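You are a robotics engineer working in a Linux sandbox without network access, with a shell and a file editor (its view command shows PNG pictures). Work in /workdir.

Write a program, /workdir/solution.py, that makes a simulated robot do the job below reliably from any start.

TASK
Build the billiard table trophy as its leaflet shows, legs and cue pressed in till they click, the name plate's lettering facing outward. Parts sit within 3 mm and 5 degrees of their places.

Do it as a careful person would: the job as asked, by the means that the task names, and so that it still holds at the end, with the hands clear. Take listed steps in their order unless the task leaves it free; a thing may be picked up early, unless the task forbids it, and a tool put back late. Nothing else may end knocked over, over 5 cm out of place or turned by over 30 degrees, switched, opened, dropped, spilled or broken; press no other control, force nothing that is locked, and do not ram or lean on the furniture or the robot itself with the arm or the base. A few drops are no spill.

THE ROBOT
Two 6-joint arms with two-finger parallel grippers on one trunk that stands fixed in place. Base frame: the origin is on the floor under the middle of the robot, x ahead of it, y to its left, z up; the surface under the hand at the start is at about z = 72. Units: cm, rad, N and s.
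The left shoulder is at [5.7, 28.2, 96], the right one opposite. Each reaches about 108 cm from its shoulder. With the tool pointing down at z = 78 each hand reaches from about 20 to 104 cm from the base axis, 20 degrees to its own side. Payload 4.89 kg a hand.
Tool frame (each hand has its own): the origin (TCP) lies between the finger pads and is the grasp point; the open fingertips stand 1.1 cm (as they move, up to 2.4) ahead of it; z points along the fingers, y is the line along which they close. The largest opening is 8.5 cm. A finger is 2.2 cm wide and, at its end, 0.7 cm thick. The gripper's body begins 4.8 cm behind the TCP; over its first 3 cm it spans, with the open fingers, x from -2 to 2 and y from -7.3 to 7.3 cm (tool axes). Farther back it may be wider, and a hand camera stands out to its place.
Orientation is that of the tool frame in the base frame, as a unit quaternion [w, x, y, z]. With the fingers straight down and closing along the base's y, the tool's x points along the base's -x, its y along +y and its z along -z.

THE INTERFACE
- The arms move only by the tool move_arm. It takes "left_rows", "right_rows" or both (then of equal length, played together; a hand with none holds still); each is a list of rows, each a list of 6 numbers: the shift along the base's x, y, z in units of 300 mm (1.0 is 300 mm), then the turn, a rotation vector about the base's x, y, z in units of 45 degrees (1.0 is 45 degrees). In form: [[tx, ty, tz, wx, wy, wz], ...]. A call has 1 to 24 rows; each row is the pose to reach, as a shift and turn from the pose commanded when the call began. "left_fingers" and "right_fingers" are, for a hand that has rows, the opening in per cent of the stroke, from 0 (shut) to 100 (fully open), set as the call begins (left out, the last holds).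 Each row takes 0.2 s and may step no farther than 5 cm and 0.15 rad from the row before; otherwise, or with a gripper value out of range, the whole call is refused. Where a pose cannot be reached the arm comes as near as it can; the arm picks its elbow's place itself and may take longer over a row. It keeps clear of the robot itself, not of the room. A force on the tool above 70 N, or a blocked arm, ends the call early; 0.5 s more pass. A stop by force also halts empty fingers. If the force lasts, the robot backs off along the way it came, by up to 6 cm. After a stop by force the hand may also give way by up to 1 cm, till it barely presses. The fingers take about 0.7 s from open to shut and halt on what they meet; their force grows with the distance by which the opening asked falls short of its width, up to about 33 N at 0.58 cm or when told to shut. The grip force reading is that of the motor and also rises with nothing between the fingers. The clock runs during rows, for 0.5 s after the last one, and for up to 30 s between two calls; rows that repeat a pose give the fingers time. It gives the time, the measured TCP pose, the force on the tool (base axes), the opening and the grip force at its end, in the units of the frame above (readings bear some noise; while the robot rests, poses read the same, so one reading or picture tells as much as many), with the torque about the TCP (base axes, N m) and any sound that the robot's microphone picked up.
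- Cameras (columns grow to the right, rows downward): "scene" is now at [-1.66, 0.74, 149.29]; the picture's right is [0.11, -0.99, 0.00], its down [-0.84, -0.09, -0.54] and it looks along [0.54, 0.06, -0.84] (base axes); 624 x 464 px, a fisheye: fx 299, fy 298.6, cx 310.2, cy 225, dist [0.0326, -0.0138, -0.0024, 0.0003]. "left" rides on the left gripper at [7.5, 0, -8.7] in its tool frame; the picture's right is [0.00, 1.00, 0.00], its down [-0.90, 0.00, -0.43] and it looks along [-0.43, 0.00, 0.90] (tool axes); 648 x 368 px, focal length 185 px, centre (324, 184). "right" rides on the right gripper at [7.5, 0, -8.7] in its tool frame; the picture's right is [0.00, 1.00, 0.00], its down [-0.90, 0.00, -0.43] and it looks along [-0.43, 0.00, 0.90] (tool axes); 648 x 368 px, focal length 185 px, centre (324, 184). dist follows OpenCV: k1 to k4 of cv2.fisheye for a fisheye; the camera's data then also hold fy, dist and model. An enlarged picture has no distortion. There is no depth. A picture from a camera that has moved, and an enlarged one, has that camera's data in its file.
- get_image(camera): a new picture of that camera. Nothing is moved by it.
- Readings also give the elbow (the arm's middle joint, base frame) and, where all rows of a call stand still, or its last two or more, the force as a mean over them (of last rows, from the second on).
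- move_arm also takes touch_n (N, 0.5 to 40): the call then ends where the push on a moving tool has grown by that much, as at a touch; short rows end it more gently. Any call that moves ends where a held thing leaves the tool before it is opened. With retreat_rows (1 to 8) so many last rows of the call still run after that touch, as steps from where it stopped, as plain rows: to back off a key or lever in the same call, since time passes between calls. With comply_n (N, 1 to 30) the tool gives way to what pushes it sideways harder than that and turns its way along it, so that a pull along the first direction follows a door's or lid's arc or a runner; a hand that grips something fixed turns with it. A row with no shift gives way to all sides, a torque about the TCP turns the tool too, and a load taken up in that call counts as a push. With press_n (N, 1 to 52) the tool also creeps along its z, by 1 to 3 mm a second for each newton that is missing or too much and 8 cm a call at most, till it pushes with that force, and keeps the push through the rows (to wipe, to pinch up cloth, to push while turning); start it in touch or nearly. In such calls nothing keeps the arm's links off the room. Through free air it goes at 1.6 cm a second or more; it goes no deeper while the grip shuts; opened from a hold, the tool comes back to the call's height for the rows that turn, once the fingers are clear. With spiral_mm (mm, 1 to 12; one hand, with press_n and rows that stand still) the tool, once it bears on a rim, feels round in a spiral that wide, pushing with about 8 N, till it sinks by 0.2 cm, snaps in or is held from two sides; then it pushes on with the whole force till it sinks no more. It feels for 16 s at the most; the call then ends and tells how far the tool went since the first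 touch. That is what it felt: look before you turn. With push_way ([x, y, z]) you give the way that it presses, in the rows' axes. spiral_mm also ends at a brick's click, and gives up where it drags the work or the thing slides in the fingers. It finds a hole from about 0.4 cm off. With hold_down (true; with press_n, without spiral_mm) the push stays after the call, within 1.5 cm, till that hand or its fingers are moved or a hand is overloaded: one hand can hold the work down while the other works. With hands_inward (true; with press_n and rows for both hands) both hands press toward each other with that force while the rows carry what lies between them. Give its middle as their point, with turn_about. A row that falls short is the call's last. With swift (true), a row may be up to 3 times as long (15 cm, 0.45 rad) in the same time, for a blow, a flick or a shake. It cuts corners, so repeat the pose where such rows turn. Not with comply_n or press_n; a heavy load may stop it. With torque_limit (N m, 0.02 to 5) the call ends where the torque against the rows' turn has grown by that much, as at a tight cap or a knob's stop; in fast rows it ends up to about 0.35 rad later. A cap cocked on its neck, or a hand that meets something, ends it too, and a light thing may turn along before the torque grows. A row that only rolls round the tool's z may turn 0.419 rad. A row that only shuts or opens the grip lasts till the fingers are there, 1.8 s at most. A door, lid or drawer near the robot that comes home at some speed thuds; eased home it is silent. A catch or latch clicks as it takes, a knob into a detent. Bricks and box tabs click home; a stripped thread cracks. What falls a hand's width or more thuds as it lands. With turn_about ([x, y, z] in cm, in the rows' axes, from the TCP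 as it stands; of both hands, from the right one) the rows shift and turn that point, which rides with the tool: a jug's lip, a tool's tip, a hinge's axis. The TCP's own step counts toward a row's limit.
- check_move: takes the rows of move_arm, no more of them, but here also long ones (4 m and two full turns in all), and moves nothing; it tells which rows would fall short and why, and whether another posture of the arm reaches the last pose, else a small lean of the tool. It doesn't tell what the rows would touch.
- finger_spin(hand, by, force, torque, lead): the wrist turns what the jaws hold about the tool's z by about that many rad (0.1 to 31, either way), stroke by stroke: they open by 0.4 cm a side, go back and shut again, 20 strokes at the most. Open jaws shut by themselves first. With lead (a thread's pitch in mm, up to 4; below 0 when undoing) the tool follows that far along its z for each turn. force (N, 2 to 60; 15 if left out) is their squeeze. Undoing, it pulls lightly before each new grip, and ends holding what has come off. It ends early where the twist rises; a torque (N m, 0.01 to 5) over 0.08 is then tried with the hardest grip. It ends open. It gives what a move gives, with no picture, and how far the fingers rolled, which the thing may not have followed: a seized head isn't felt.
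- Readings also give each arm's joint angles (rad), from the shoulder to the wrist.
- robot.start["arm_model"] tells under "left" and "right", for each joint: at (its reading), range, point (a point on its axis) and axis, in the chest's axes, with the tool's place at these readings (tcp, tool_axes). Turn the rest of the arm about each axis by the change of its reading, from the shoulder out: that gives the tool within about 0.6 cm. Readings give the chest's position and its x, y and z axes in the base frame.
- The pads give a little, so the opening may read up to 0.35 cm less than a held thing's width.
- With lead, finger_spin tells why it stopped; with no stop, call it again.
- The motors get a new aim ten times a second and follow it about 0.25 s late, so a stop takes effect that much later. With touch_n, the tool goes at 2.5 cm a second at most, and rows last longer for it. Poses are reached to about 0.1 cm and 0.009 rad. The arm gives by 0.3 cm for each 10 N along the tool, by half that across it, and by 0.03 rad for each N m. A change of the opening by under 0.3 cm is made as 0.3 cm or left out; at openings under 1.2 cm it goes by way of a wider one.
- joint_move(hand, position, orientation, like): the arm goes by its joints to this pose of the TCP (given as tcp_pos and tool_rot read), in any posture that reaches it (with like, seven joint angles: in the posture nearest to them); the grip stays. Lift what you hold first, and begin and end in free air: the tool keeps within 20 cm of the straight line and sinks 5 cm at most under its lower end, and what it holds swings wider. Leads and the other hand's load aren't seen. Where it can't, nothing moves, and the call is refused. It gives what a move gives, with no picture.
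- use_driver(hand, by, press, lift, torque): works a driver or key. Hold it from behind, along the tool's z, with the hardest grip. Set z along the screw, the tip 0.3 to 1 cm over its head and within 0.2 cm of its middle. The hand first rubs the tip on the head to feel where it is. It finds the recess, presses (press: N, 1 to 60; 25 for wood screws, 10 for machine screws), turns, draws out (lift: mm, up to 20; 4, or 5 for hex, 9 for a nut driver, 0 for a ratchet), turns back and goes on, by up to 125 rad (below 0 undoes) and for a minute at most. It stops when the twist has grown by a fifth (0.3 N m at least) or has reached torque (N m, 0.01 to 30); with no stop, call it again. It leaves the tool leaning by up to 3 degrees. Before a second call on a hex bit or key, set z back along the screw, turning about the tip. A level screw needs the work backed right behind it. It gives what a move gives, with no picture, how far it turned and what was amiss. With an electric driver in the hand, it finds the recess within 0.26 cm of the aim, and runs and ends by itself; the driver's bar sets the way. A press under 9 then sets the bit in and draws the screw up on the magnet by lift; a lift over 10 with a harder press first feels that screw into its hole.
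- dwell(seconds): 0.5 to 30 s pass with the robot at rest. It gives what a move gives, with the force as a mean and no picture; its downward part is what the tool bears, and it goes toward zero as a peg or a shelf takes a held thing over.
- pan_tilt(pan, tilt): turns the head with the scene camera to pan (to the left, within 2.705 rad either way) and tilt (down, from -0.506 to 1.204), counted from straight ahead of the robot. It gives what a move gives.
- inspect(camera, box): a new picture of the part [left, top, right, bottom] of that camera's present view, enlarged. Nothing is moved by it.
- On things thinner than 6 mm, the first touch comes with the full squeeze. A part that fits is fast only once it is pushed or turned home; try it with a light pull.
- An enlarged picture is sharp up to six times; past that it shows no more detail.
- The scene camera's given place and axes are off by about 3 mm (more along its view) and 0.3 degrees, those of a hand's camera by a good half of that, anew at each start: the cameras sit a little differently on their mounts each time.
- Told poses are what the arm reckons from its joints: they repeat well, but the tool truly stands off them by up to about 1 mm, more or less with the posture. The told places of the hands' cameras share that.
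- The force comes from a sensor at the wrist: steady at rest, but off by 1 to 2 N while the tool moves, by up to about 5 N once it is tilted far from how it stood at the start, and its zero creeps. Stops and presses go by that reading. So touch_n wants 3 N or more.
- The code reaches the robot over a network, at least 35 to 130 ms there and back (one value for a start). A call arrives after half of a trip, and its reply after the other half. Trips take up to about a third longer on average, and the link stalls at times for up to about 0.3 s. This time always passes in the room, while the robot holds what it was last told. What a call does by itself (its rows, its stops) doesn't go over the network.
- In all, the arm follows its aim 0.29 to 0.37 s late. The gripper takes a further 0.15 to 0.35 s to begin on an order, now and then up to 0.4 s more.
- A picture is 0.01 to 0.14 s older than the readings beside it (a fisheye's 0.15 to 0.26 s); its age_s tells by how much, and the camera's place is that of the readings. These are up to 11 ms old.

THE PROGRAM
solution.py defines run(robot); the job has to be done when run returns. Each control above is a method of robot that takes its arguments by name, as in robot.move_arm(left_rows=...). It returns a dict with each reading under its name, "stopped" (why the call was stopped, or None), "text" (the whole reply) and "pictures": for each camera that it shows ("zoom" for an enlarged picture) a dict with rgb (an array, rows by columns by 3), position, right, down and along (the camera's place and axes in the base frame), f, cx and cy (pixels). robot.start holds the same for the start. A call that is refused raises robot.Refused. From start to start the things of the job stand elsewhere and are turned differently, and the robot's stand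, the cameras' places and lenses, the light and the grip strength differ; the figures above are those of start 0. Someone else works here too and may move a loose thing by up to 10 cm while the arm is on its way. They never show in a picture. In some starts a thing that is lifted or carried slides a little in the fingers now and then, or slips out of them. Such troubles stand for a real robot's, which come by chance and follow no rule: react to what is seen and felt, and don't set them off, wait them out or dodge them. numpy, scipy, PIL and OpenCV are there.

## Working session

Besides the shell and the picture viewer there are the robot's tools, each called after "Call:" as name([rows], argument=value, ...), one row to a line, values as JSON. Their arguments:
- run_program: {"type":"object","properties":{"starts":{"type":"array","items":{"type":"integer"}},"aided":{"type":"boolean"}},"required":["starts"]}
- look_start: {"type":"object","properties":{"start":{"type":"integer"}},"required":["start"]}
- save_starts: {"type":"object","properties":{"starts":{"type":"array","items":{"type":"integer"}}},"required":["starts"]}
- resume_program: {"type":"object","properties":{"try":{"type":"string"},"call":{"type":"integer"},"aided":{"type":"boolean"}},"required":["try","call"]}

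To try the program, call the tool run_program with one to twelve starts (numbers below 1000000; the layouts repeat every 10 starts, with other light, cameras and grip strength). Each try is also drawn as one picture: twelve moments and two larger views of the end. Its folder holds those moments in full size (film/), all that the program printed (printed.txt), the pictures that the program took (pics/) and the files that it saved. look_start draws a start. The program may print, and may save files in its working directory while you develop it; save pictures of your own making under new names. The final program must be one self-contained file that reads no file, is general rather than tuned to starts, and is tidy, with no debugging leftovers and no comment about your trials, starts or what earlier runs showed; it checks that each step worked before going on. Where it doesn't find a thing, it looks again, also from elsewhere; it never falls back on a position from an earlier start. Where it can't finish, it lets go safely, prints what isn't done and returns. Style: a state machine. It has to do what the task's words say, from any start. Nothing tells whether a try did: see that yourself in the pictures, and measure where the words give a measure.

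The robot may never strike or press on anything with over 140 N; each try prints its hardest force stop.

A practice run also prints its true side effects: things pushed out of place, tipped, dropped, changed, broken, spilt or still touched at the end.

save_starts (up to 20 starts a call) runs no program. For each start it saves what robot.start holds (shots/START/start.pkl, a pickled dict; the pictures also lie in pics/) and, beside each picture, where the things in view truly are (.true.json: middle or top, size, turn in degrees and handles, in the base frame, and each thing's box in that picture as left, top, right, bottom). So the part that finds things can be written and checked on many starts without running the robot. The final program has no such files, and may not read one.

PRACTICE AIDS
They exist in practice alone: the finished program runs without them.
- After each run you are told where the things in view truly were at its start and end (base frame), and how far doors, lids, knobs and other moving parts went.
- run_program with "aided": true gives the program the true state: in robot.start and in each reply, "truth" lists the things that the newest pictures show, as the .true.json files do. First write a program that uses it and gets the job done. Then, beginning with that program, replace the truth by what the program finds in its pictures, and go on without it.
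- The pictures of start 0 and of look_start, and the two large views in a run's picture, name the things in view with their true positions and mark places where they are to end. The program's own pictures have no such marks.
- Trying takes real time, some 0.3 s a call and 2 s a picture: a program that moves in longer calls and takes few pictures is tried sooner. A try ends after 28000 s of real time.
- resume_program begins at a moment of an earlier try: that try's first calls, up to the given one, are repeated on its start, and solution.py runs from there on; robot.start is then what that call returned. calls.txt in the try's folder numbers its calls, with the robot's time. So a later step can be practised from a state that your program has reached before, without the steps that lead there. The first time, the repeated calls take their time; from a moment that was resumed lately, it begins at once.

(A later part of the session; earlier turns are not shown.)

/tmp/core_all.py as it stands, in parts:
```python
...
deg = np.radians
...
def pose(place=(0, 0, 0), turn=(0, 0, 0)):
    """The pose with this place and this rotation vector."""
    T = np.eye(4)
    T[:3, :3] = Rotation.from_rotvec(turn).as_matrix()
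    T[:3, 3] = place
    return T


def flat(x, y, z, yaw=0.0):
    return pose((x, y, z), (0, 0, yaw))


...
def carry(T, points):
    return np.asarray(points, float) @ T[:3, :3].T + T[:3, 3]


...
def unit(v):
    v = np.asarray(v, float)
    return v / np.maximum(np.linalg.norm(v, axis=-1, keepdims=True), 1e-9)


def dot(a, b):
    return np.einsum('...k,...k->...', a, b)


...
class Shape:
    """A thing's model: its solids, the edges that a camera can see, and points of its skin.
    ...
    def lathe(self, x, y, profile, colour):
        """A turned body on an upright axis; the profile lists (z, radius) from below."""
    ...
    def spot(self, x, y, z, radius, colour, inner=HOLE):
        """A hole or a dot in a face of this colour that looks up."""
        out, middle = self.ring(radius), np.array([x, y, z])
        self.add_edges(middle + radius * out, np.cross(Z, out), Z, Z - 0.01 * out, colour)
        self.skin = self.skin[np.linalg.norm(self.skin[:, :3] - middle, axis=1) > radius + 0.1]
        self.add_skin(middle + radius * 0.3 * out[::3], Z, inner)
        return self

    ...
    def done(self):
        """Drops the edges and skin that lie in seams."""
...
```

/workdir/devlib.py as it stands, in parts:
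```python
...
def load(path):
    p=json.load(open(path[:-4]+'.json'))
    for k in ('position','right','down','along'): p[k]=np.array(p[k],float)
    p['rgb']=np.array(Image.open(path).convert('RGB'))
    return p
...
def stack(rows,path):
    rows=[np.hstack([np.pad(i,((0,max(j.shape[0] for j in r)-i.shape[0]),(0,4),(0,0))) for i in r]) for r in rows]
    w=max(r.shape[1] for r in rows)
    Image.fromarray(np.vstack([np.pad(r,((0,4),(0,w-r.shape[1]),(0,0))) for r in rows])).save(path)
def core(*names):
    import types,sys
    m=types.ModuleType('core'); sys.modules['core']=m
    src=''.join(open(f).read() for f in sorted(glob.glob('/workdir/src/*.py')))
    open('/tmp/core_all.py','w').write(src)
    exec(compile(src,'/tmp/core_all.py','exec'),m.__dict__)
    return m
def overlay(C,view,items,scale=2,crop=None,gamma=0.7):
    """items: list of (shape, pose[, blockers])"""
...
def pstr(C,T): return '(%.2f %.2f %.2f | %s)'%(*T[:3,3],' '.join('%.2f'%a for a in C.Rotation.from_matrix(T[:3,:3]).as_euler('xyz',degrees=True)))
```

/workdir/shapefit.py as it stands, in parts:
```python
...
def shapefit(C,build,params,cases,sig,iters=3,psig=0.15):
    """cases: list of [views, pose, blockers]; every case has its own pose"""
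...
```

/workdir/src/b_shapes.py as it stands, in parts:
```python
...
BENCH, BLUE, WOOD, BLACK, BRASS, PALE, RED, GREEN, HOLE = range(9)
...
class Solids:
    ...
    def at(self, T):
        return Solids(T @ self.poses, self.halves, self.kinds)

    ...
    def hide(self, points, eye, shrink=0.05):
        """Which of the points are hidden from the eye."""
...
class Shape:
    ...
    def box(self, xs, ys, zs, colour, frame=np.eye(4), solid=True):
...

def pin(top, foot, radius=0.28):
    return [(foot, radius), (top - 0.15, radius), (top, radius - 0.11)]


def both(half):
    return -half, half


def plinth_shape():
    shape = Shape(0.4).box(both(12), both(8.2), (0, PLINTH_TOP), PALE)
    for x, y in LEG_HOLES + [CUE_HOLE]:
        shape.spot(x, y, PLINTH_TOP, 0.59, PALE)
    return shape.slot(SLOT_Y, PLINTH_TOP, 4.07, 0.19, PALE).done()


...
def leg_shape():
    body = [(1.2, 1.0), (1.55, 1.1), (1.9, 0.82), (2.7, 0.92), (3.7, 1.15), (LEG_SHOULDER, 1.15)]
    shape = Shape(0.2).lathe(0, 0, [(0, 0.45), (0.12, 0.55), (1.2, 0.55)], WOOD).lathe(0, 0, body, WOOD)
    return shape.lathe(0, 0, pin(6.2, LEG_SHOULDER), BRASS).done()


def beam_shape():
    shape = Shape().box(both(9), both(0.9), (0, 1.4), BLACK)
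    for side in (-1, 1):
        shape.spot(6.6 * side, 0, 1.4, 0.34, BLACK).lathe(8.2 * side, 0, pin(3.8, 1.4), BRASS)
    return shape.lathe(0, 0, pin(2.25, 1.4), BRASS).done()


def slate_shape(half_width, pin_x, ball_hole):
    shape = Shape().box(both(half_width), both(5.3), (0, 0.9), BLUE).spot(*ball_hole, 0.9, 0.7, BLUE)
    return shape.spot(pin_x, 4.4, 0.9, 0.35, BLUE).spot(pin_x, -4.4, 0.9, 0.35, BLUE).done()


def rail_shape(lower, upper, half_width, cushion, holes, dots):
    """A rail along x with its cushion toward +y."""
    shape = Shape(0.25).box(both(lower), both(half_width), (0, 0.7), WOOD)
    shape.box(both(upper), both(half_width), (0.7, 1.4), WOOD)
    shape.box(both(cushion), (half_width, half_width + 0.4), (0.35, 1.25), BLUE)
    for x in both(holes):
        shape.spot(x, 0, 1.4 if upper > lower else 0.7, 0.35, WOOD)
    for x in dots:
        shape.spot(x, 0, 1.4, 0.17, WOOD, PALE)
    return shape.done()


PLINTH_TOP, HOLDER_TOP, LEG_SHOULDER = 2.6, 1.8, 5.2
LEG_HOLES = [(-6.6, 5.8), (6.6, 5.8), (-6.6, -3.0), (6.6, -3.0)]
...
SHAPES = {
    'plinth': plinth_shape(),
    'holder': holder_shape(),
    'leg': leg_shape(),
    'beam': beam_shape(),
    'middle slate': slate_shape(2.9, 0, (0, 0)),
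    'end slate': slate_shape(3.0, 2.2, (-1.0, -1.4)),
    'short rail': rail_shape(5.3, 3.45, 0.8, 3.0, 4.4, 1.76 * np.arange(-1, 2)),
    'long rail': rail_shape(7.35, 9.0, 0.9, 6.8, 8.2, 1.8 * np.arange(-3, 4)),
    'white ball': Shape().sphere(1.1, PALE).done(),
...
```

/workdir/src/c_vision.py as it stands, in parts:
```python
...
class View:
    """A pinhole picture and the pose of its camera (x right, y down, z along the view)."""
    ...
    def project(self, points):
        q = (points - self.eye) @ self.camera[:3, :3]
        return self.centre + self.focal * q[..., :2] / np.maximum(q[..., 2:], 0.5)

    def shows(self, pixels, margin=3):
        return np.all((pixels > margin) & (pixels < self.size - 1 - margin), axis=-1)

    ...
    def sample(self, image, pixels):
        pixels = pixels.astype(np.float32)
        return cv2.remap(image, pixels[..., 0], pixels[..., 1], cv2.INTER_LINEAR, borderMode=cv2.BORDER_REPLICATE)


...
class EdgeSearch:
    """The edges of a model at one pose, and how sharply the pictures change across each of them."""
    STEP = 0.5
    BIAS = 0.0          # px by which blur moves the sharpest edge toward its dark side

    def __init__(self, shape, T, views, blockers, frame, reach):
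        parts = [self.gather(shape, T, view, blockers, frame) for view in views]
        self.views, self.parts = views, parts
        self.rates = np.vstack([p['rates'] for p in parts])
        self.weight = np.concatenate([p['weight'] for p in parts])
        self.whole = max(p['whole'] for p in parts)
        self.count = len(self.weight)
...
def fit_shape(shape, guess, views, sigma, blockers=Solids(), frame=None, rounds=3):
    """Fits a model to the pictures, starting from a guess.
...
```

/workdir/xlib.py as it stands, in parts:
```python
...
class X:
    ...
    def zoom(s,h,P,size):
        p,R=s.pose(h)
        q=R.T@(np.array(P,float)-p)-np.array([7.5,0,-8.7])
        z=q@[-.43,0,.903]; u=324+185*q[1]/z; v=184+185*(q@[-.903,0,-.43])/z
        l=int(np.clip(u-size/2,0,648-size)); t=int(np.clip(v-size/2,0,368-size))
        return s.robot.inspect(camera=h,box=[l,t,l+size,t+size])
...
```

View /workdir/v/a.png

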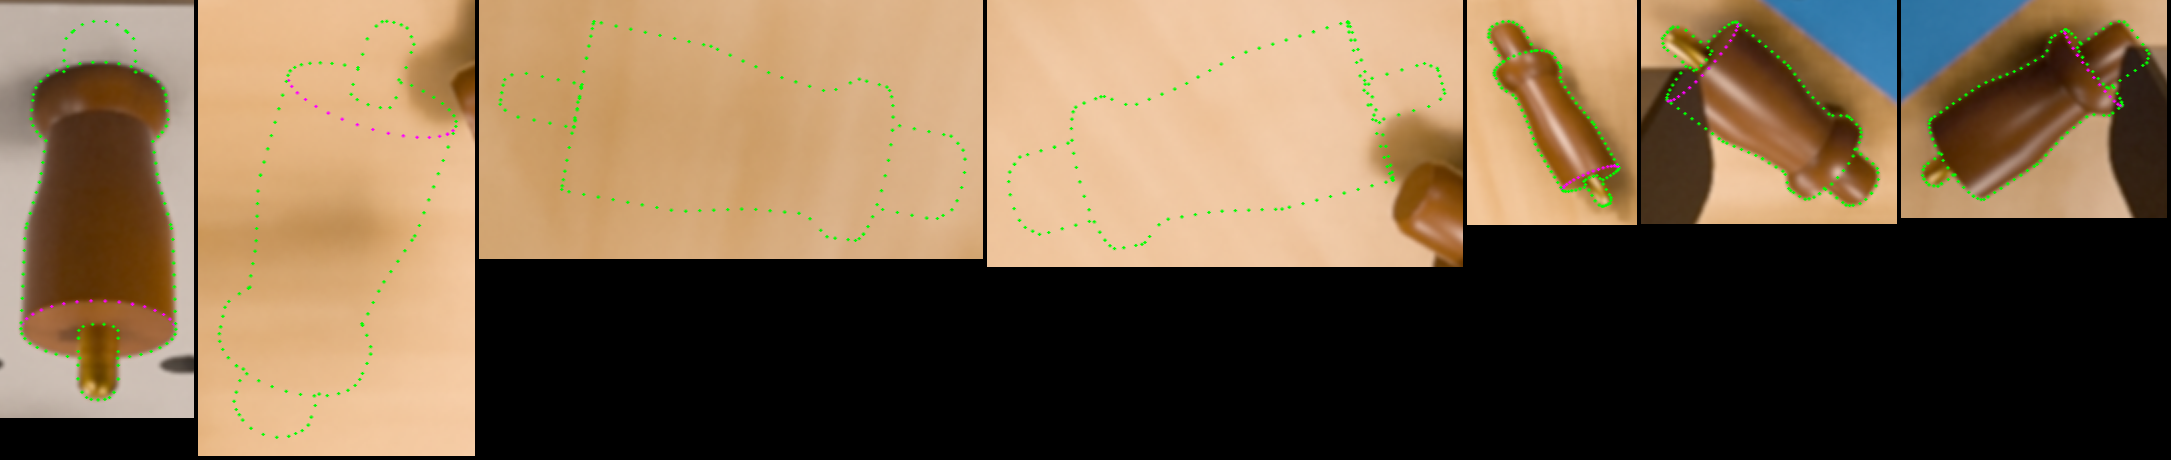

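```bash
cd /workdir; python3 - <<'EOF'
s=open('src/b_shapes.py').read()
s=s.replace("def pin(top, foot, radius=0.28):\n    return [(foot, radius), (top - 0.15, radius), (top, radius - 0.11)]","def pin(top, foot):\n    return [(foot, 0.295), (top - 0.15, 0.295), (top, 0.18)]")
s=s.replace("PLINTH_TOP, 0.59","PLINTH_TOP, 0.6").replace("4.07, 0.19","4.05, 0.19")
s=s.replace("[(1.2, 1.0), (1.55, 1.1), (1.9, 0.82), (2.7, 0.92), (3.7, 1.15), (LEG_SHOULDER, 1.15)]","[(1.2, 1.07), (1.56, 1.095), (1.92, 0.835), (2.7, 0.915), (3.65, 1.13), (LEG_SHOULDER, 1.14)]")
s=s.replace("[(0, 0.45), (0.12, 0.55), (1.2, 0.55)]","[(0, 0.455), (0.16, 0.58), (1.2, 0.58)]")
s=s.replace("box(both(9), both(0.9), (0, 1.4), BLACK)","box(both(8.98), both(0.9), (0, BEAM_TOP), BLACK)").replace("0, 1.4, 0.34, BLACK","0, BEAM_TOP, 0.36, BLACK").replace("pin(3.8, 1.4)","pin(3.8, BEAM_TOP)").replace("pin(2.25, 1.4)","pin(2.35, BEAM_TOP)")
s=s.replace("PLINTH_TOP, HOLDER_TOP, LEG_SHOULDER = 2.6, 1.8, 5.2","PLINTH_TOP, HOLDER_TOP, LEG_SHOULDER, BEAM_TOP = 2.6, 1.8, 5.2, 1.6")
s=s.replace("0.9, 0.35, BLUE","0.9, 0.36, BLUE").replace("0.7, 0.35, WOOD","0.7, 0.36, WOOD").replace("1.4, 0.17, WOOD","1.4, 0.12, WOOD").replace("(0.35, 1.25)","(0.35, 1.27)")
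s=s.replace("slate_shape(2.9,","slate_shape(2.88,").replace("slate_shape(3.0,","slate_shape(2.98,")
s=s.replace("rail_shape(5.3, 3.45, 0.8, 3.0, 4.4, 1.76 *","rail_shape(5.29, 3.39, 0.78, 2.99, 4.4, 1.7 *").replace("rail_shape(7.35, 9.0, 0.9, 6.8,","rail_shape(7.29, 8.99, 0.88, 6.83,")
open('src/b_shapes.py','w').write(s)
s=open('src/c_vision.py').read()
s=s.replace("BIAS = 0.0","BIAS = 0.5")
open('src/c_vision.py','w').write(s)
EOF
cat >> devlib.py <<'EOF'
def truth(s):
    T={}
    for c in ['scene','left','right']:
        for t in json.load(open(f'/workdir/shots/{s}/pics/000_{c}.true.json'))['things']: T[(t['name'],tuple(t['centre']))]=t
    return list(T.values())
def true_pose(C,t):
    n=t['name']; x,y,z=t['centre']; a=np.radians(t['yaw'])
    if 'plinth' in n: return 'plinth',C.flat(x,y,z-1.3,a)
    if 'beam' in n: return 'beam',C.flat(x,y,z-1.9,a)
    if 'slate' in n: return n,C.flat(x,y,z-.42,a)
    if 'long' in n: return 'long rail',C.flat(x,y,z-.7,a+np.pi)@C.pose((0,-.2,0))
    if 'short' in n: return 'short rail',C.flat(x,y,z-.7,a+np.pi/2)@C.pose((0,-.2,0))
    if 'ball' in n: return n.split()[0]+' ball',C.flat(x,y,z)
    if 'plate' in n: return 'plate',C.flat(x,y,z-1.9,a)
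    if 'leg' in n: return 'leg',C.flat(x,y,z,a)@C.pose(turn=(np.radians(t['tilt']),0,0))@C.pose((0,0,-3.1))
EOF
cat > t4.py <<'EOF'
from devlib import *
C=core(); deg=np.radians
cols={0:(200,160,100),1:(0,0,255),2:(140,60,0),3:(0,0,0),4:(230,200,0),5:(150,150,150),6:(255,0,0),8:(255,0,255),9:(0,160,0)}
D=[]
for s in range(10):
    views=[C.View(load(f)) for f in sorted(glob.glob(f'runs/005_start{s}/pics/*zoom.png'))[1:]]
    ref=np.median(np.vstack([v.image.reshape(-1,3)[::50] for v in views[3:]]),0)
    print(s,ref,[np.round(np.percentile(v.image[...,1],80)) for v in views])
    for t in truth(s):
        n,T=true_pose(C,t); sh=C.SHAPES[n]
        v=min(views,key=lambda v:np.abs(v.project(T[:3,3])-312).max())
        f=C.fit_shape(sh,T,[v],np.array([.5,.5,.01,.001,.001,deg(2)]))
        if f.quality<.55: print('   bad',n,t['centre'],t['yaw'],round(f.quality,2)); continue
        P=C.carry(f.pose,sh.skin[:,:3]); N=sh.skin[:,3:6]@f.pose[:3,:3].T
        k=(C.dot(N,C.unit(v.eye-P))>.45)&v.shows(v.project(P))&~sh.solids.at(f.pose).hide(P+.1*N,v.eye)
        c=v.sample(v.image,v.project(P[k])[None])[0]; m=sh.skin[k,6].copy()
        if n=='leg': m[m==2]=9
        idx=np.random.permutation(len(c))[:150]
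        D+=list(np.column_stack([c/ref,m])[idx])
    b=np.vstack([v.image.reshape(-1,3)[::500] for v in views[4:5]]); D+=list(np.column_stack([b/ref,np.zeros(len(b))]))
D=np.array(D); np.save('/tmp/col.npy',D); np.random.shuffle(D)
L=np.log(D[:,:3]+.05); rg=L[:,0]-L[:,1]; bg=L[:,2]-L[:,1]; g=L[:,1]
ims=[]
for a,b,ra,rb in ((rg,bg,(-1.6,2),(-1.6,1.4)),(rg,g,(-1.6,2),(-3,.8)),(bg,g,(-1.6,1.4),(-3,.8))):
    im=np.full((600,600,3),255,np.uint8)
    for t in np.arange(-3,2,.5):
        x=int((t-ra[0])/(ra[1]-ra[0])*600); y=600-int((t-rb[0])/(rb[1]-rb[0])*600)
        cv2.line(im,(x,0),(x,600),(220,220,220)); cv2.line(im,(0,y),(600,y),(220,220,220)); cv2.putText(im,'%g'%t,(x,595),0,.4,(0,0,0)); cv2.putText(im,'%g'%t,(0,y),0,.4,(0,0,0))
    for x,y,m in zip(a,b,D[:,3]): cv2.circle(im,(int((x-ra[0])/(ra[1]-ra[0])*600),600-int((y-rb[0])/(rb[1]-rb[0])*600)),1,cols[int(m)],-1)
    ims.append(im)
stack([ims],'v/a.png')
EOF
python3 t4.py
```

```text
0 [198.9602   160.44736  123.264626] [np.float32(183.0), np.float32(187.0), np.float32(164.0), np.float32(173.0), np.float32(175.0), np.float32(169.0)]
   bad leg [64.4, 42.7, 73.1] 62.0 0.46
   bad leg [49.3, 32.4, 73.1] 145.0 0.54
1 [193.96588  149.5563   105.488754] [np.float32(170.0), np.float32(174.0), np.float32(151.0), np.float32(160.0), np.float32(164.0), np.float32(156.0)]
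   bad leg [89.7, 21.7, 73.1] -90.0 0.5
2 [174.81839 137.15555  93.82042] [np.float32(161.0), np.float32(163.0), np.float32(144.0), np.float32(145.0), np.float32(177.0), np.float32(147.0)]
   bad plate [77.6, 20.8, 74.3] -90.0 0.52
   bad leg [73.9, 8.1, 74.0] -96.0 0.23
   bad leg [36.9, 14.7, 73.1] 136.0 0.46
   bad leg [45.2, 14.4, 73.1] 90.0 0.5
3 [177.95639 140.91467  99.94549] [np.float32(158.0), np.float32(169.0), np.float32(142.0), np.float32(150.0), np.float32(155.0), np.float32(151.0)]
   bad leg [56.3, 6.0, 73.1] -53.0 0.46
4 [198.8755  161.47125 123.02492] [np.float32(176.0), np.float32(188.0), np.float32(164.0), np.float32(171.0), np.float32(171.0), np.float32(170.0)]
   bad red ball [93.1, 17.9, 73.1] 135.0 0.4
   bad plate [84.8, 22.5, 74.3] -90.0 0.51
5 [166.04134 124.73038  84.15219] [np.float32(168.0), np.float32(174.0), np.float32(160.0), np.float32(162.0), np.float32(161.0), np.float32(160.0)]
   bad leg [62.0, 12.3, 73.1] 94.0 0.44
6 [203.7471  161.13562 122.33234] [np.float32(175.0), np.float32(177.0), np.float32(163.0), np.float32(167.0), np.float32(171.0), np.float32(168.0)]
   bad leg [57.2, 18.8, 73.1] 138.0 0.54
7 [195.41515 162.30856 124.34616] [np.float32(175.0), np.float32(176.0), np.float32(163.0), np.float32(170.0), np.float32(172.0), np.float32(167.0)]
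   bad leg [66.3, 8.9, 73.1] -111.0 0.36
8 [182.89433  138.08417   95.606766] [np.float32(154.0), np.float32(164.0), np.float32(151.0), np.float32(145.0), np.float32(152.0), np.float32(151.0)]
   bad leg [50.9, 17.1, 73.1] 16.0 0.28
9 [176.92911 131.71686  88.70304] [np.float32(158.0), np.float32(162.0), np.float32(141.0), np.float32(152.0), np.float32(149.0), np.float32(145.0)]
```

View /workdir/v/a.png

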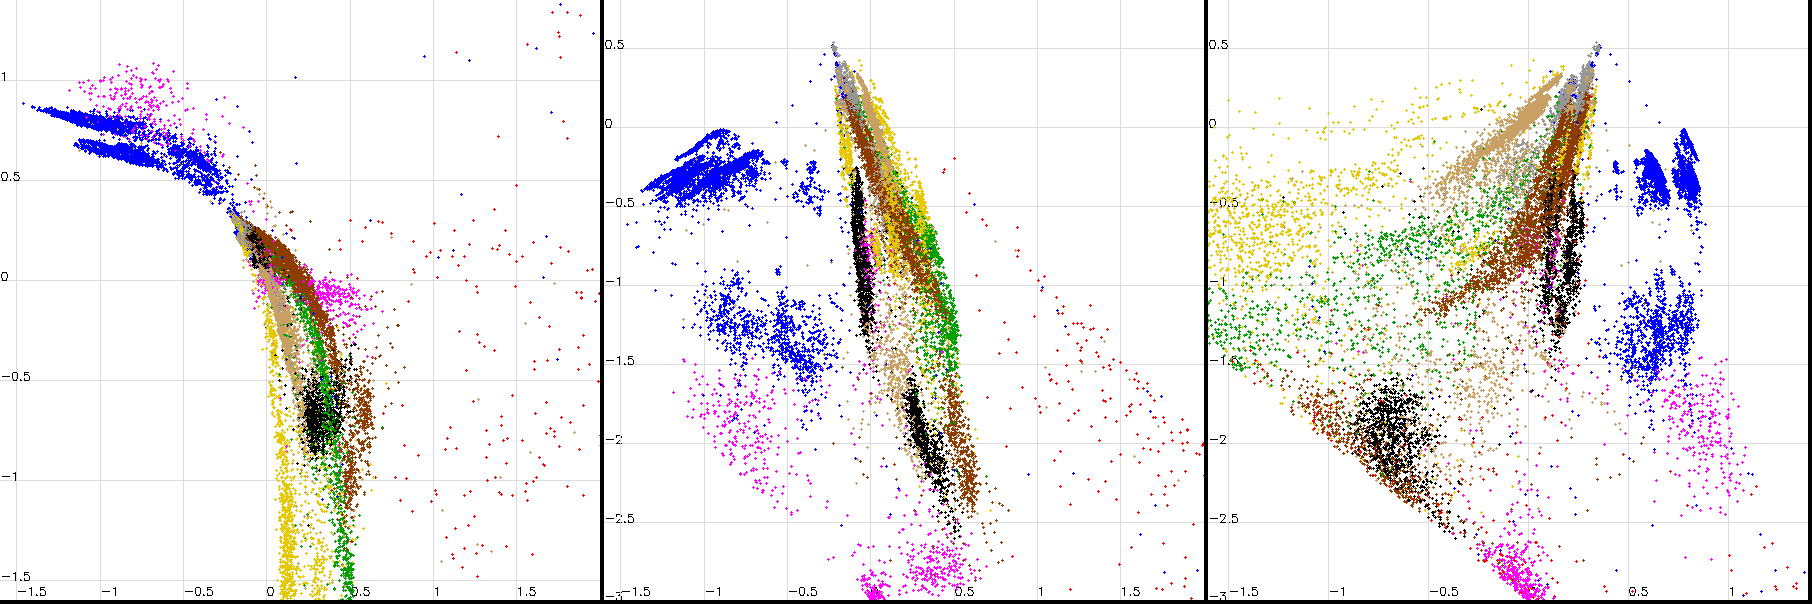

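```bash
cd /workdir; cat > t5.py <<'EOF'
from shapefit import *
C=core(); deg=np.radians; both=C.both; Shape=C.Shape; pin=C.pin
from core import BENCH, BLUE, WOOD, BLACK, BRASS, PALE, RED, GREEN
V=lambda n: C.View(load(f'runs/006_start9/pics/{n:03d}_zoom.png'))
S={s:[C.View(load(f)) for f in sorted(glob.glob(f'runs/005_start{s}/pics/*zoom.png'))] for s in (2,4,6,7)}
def best(s,P): return min(S[s][1:],key=lambda v:np.abs(v.project(np.array(P,float))-312).max())
sig=np.array([.8,.8,.03,deg(.1),deg(.1),deg(2)])
ims=[]
def run(build,P,G,sig=sig,psig=.5,wide=False):
    cases=[[[S[s][0] if wide else best(s,(x,y,74))],C.flat(x,y,72,deg(a))] for s,x,y,a in G]
    for k in range(2):
        P=shapefit(C,build,P,cases,sig,psig=psig)
    c=cases[1%len(cases)]; f=C.fit_shape(build(**P),c[1],c[0],sig); print(pstr(C,f.pose)); ims.append(overlay(C,c[0][0],[(build(**P),f.pose)],2,15))
run(lambda a,b,h: Shape(.5).box(both(a),both(b),(0,h),WOOD).done(),dict(a=9.5,b=2.8,h=1.4),[(2,70,43,-90),(4,78.8,43,-90),(6,74.3,43,-90),(7,74.3,37.2,-90)])
run(lambda a,b,h,w,t: Shape(.5).box(both(a),both(b),(0,h),PALE).box(both(w),both(.15),(h,t),GREEN).done(),dict(a=9.5,b=2.4,h=2,w=7.7,t=16.2),[(4,87.7,43,-90),(7,83.3,37.2,-90),(6,83.3,43,-90)])
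run(lambda r,h,r2,h2: Shape(.25).lathe(0,0,[(0,r2),(h2,r),(h-h2,r),(h,r2)],BRASS).spot(0,0,h,.45,BRASS).done(),dict(r=1.8,h=2,r2=1.2,h2=.65),[(4,65,43,0),(4,65,36.2,0),(6,60.5,43,0),(7,60.5,37.2,0),(7,60.5,30.5,0)])
run(lambda r,h: Shape(.25).lathe(0,0,[(0,r),(h,r)],BRASS).spot(0,0,h,.35,BRASS).done(),dict(r=1.4,h=1),[(4,71.7,43,0),(4,71.7,36.2,0),(6,67.2,43,0),(7,67.2,37.2,0),(7,67.2,30.5,0)])
run(lambda a,l,lean: Shape(1.).box(both(a),(0,.3),(0,l),PALE,C.pose(turn=(-lean/3,0,0))).done(),dict(a=21,l=33,lean=.9),[(2,89.7,10.3-10.3+10,-90),(4,97.2,-2,-89),(6,94,-2,-90),(7,94.2,-6.3,-88)],wide=True)
def holder(a,b,hx,y1,y2,bx,y3,r):
    s=Shape(.4).box(both(a),both(b),(0,1.8),PALE)
    for x,y in [(hx,y1),(-hx,y1),(hx,y2),(-hx,y2),(bx,y3),(0,y3),(-bx,y3)]: s.spot(x,y,1.8,r,PALE)
    return s.done()
run(holder,dict(a=7.2,b=13.5,hx=3,y1=-11,y2=-5,bx=5.2,y3=1,r=.65),[(2,70.7,21.8,-90),(4,77.8,23.6,-90),(6,72.8,23.5,-90),(7,72.8,18.5,-90)])
stack([ims[:4],ims[4:]],'v/a.png')
EOF
python3 t5.py
```

```text
q 0.977 a=9.470(9) b=2.884(9) h=1.424(16)
  z [72.02 71.99 72.   71.99]
q 0.979 a=9.467(9) b=2.889(8) h=1.423(16)
  z [72.02 71.99 72.   71.99]
(78.73 43.46 71.99 | -0.07 -0.02 -89.85)
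q 0.562 a=9.470(26) b=2.381(29) h=1.946(35) w=7.689(17) t=16.197(31)
  z [71.98 71.99 71.99]
q 0.568 a=9.437(23) b=2.378(29) h=1.930(34) w=7.692(17) t=16.192(31)
  z [71.99 72.   71.99]
(82.50 37.52 72.00 | 0.08 -0.17 -86.23)
q 0.836 r=1.768(9) h=1.832(67) r2=1.346(42) h2=0.494(40)
  z [72. 72. 72. 72. 72.]
q 0.873 r=1.765(9) h=1.755(30) r2=1.402(19) h2=0.444(26)
  z [72. 72. 72. 72. 72.]
(65.10 36.41 72.00 | 0.01 -0.01 -0.00)
q 0.914 r=1.389(9) h=0.992(23)
  z [72. 72. 72. 72. 72.]
q 0.914 r=1.387(9) h=0.994(23)
  z [72. 72. 72. 72. 72.]
(71.79 36.57 72.00 | 0.00 -0.00 0.00)
q 0.542 a=20.980(41) l=33.004(77) lean=0.957(51)
  z [72.   71.99 72.01 72.  ]
q 0.559 a=20.970(39) l=32.993(65) lean=0.981(46)
  z [72.   71.99 72.   72.  ]
(97.33 -1.36 71.99 | 0.00 0.03 -88.63)
q 0.961 a=7.172(9) b=13.468(17) hx=2.989(10) y1=-10.989(27) y2=-5.008(20) bx=5.184(15) y3=0.980(19) r=0.692(6)
  z [72.01 71.98 72.01 71.99]
q 0.960 a=7.172(9) b=13.460(17) hx=2.989(10) y1=-10.980(27) y2=-5.003(20) bx=5.183(15) y3=0.982(19) r=0.692(6)
  z [72.01 71.99 72.01 71.99]
(77.04 23.85 71.99 | -0.19 -0.01 -89.82)
```

View /workdir/v/a.png

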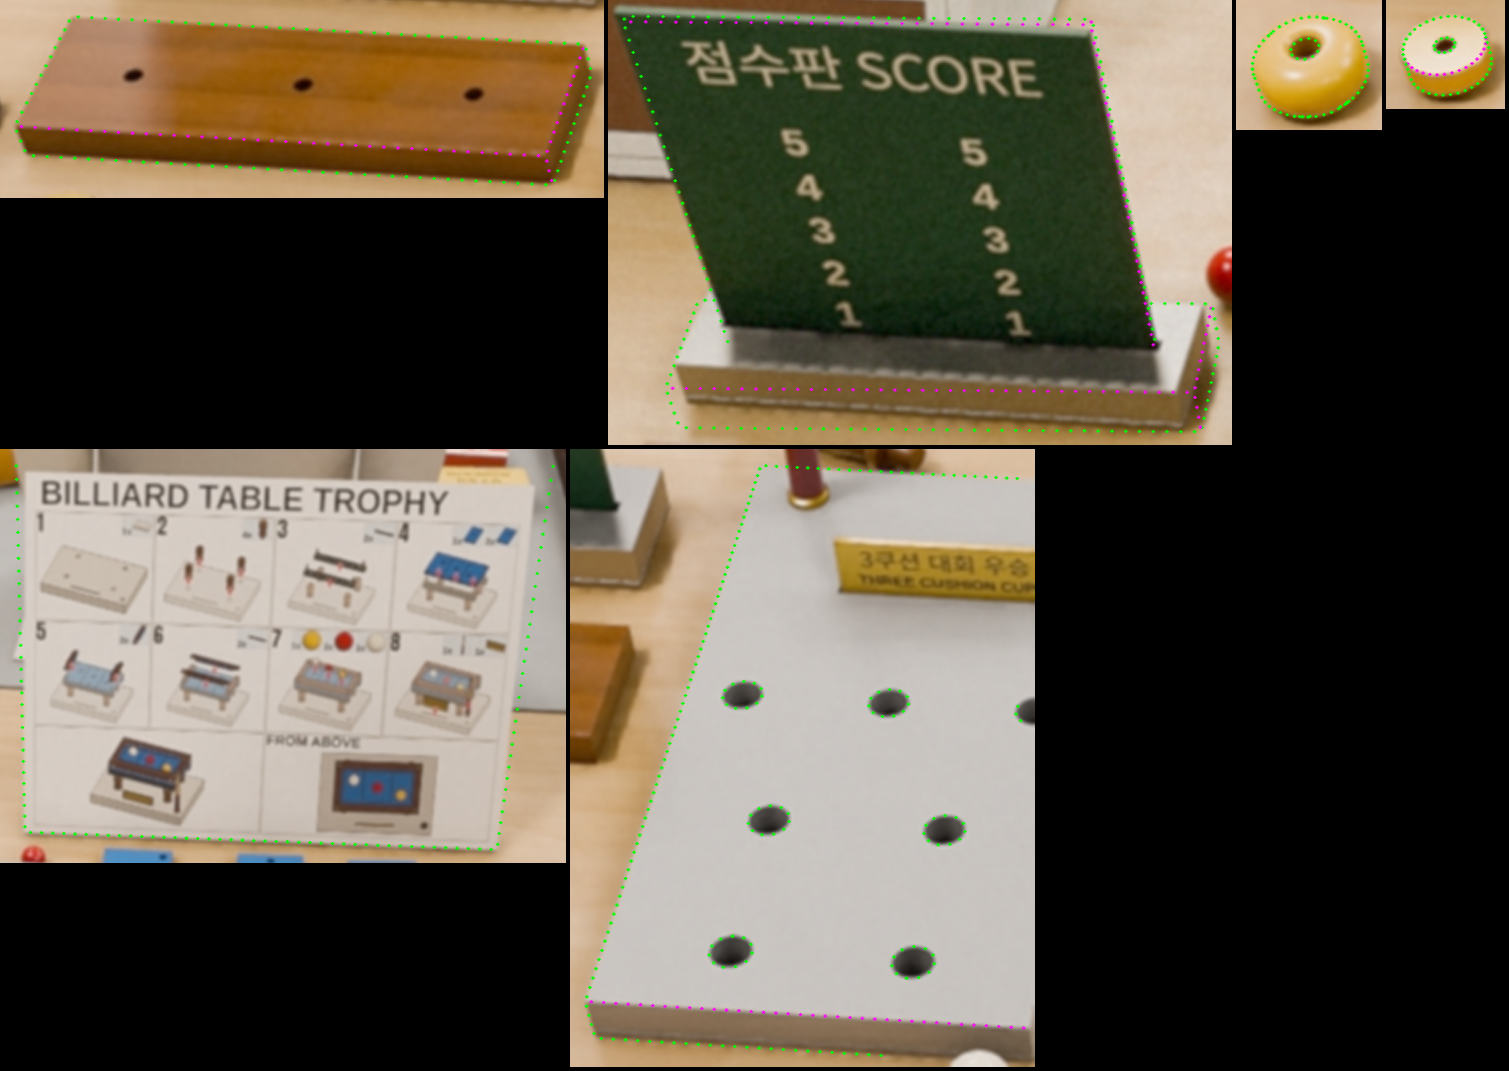

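```bash
cd /workdir && ls && wc -l src/*.py *.py && cat src/a_head.py
```

```text
devlib.py
exp.py
montage.py
pics
runs
shapefit.py
shots
solution.py
src
start0
t1.py
t2.py
t3.py
t4.py
t5.py
v
xlib.py
   74 src/a_head.py
  273 src/b_shapes.py
  170 src/c_vision.py
   79 devlib.py
   31 exp.py
   14 montage.py
   32 shapefit.py
   64 solution.py
   15 t1.py
   10 t2.py
   44 t3.py
   31 t4.py
   24 t5.py
   33 xlib.py
  894 total
"""Builds the billiard table trophy with two arms.

Lengths are in cm and angles in rad.  A pose is a 4 x 4 matrix.  Every thing on the bench has a
small solid model; the models are found in the pictures by colour and fitted to the edges there,
and the same models tell which grips and paths are free.
"""
from dataclasses import dataclass, field

import cv2
import numpy as np
from scipy.ndimage import maximum_filter1d
from scipy.spatial.transform import Rotation

BENCH_Z = 72.0
X, Y, Z = np.eye(3)
deg = np.radians


# ---------------------------------------------------------------------------- poses

def pose(place=(0, 0, 0), turn=(0, 0, 0)):
    """The pose with this place and this rotation vector."""
    T = np.eye(4)
    T[:3, :3] = Rotation.from_rotvec(turn).as_matrix()
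    T[:3, 3] = place
    return T


def flat(x, y, z, yaw=0.0):
    return pose((x, y, z), (0, 0, yaw))


def inv(T):
    out = np.eye(4)
    out[:3, :3] = T[:3, :3].T
    out[:3, 3] = -T[:3, :3].T @ T[:3, 3]
    return out


def carry(T, points):
    return np.asarray(points, float) @ T[:3, :3].T + T[:3, 3]


def turn_of(T):
    return Rotation.from_matrix(T[:3, :3]).as_rotvec()


def yaw_of(T):
    return np.arctan2(T[1, 0], T[0, 0])


def shifted(T, shift):
    return pose(shift) @ T


def unit(v):
    v = np.asarray(v, float)
    return v / np.maximum(np.linalg.norm(v, axis=-1, keepdims=True), 1e-9)


def dot(a, b):
    return np.einsum('...k,...k->...', a, b)


def gap_between(A, B):
    """Distance and angle between two poses."""
    return np.linalg.norm(A[:3, 3] - B[:3, 3]), np.linalg.norm(turn_of(A @ inv(B)))


def frange(low, high, step):
    """Evenly spread values from low to high, no farther apart than step."""
    return np.linspace(low, high, int(np.ceil(abs(high - low) / step - 1e-9)) + 1)
```

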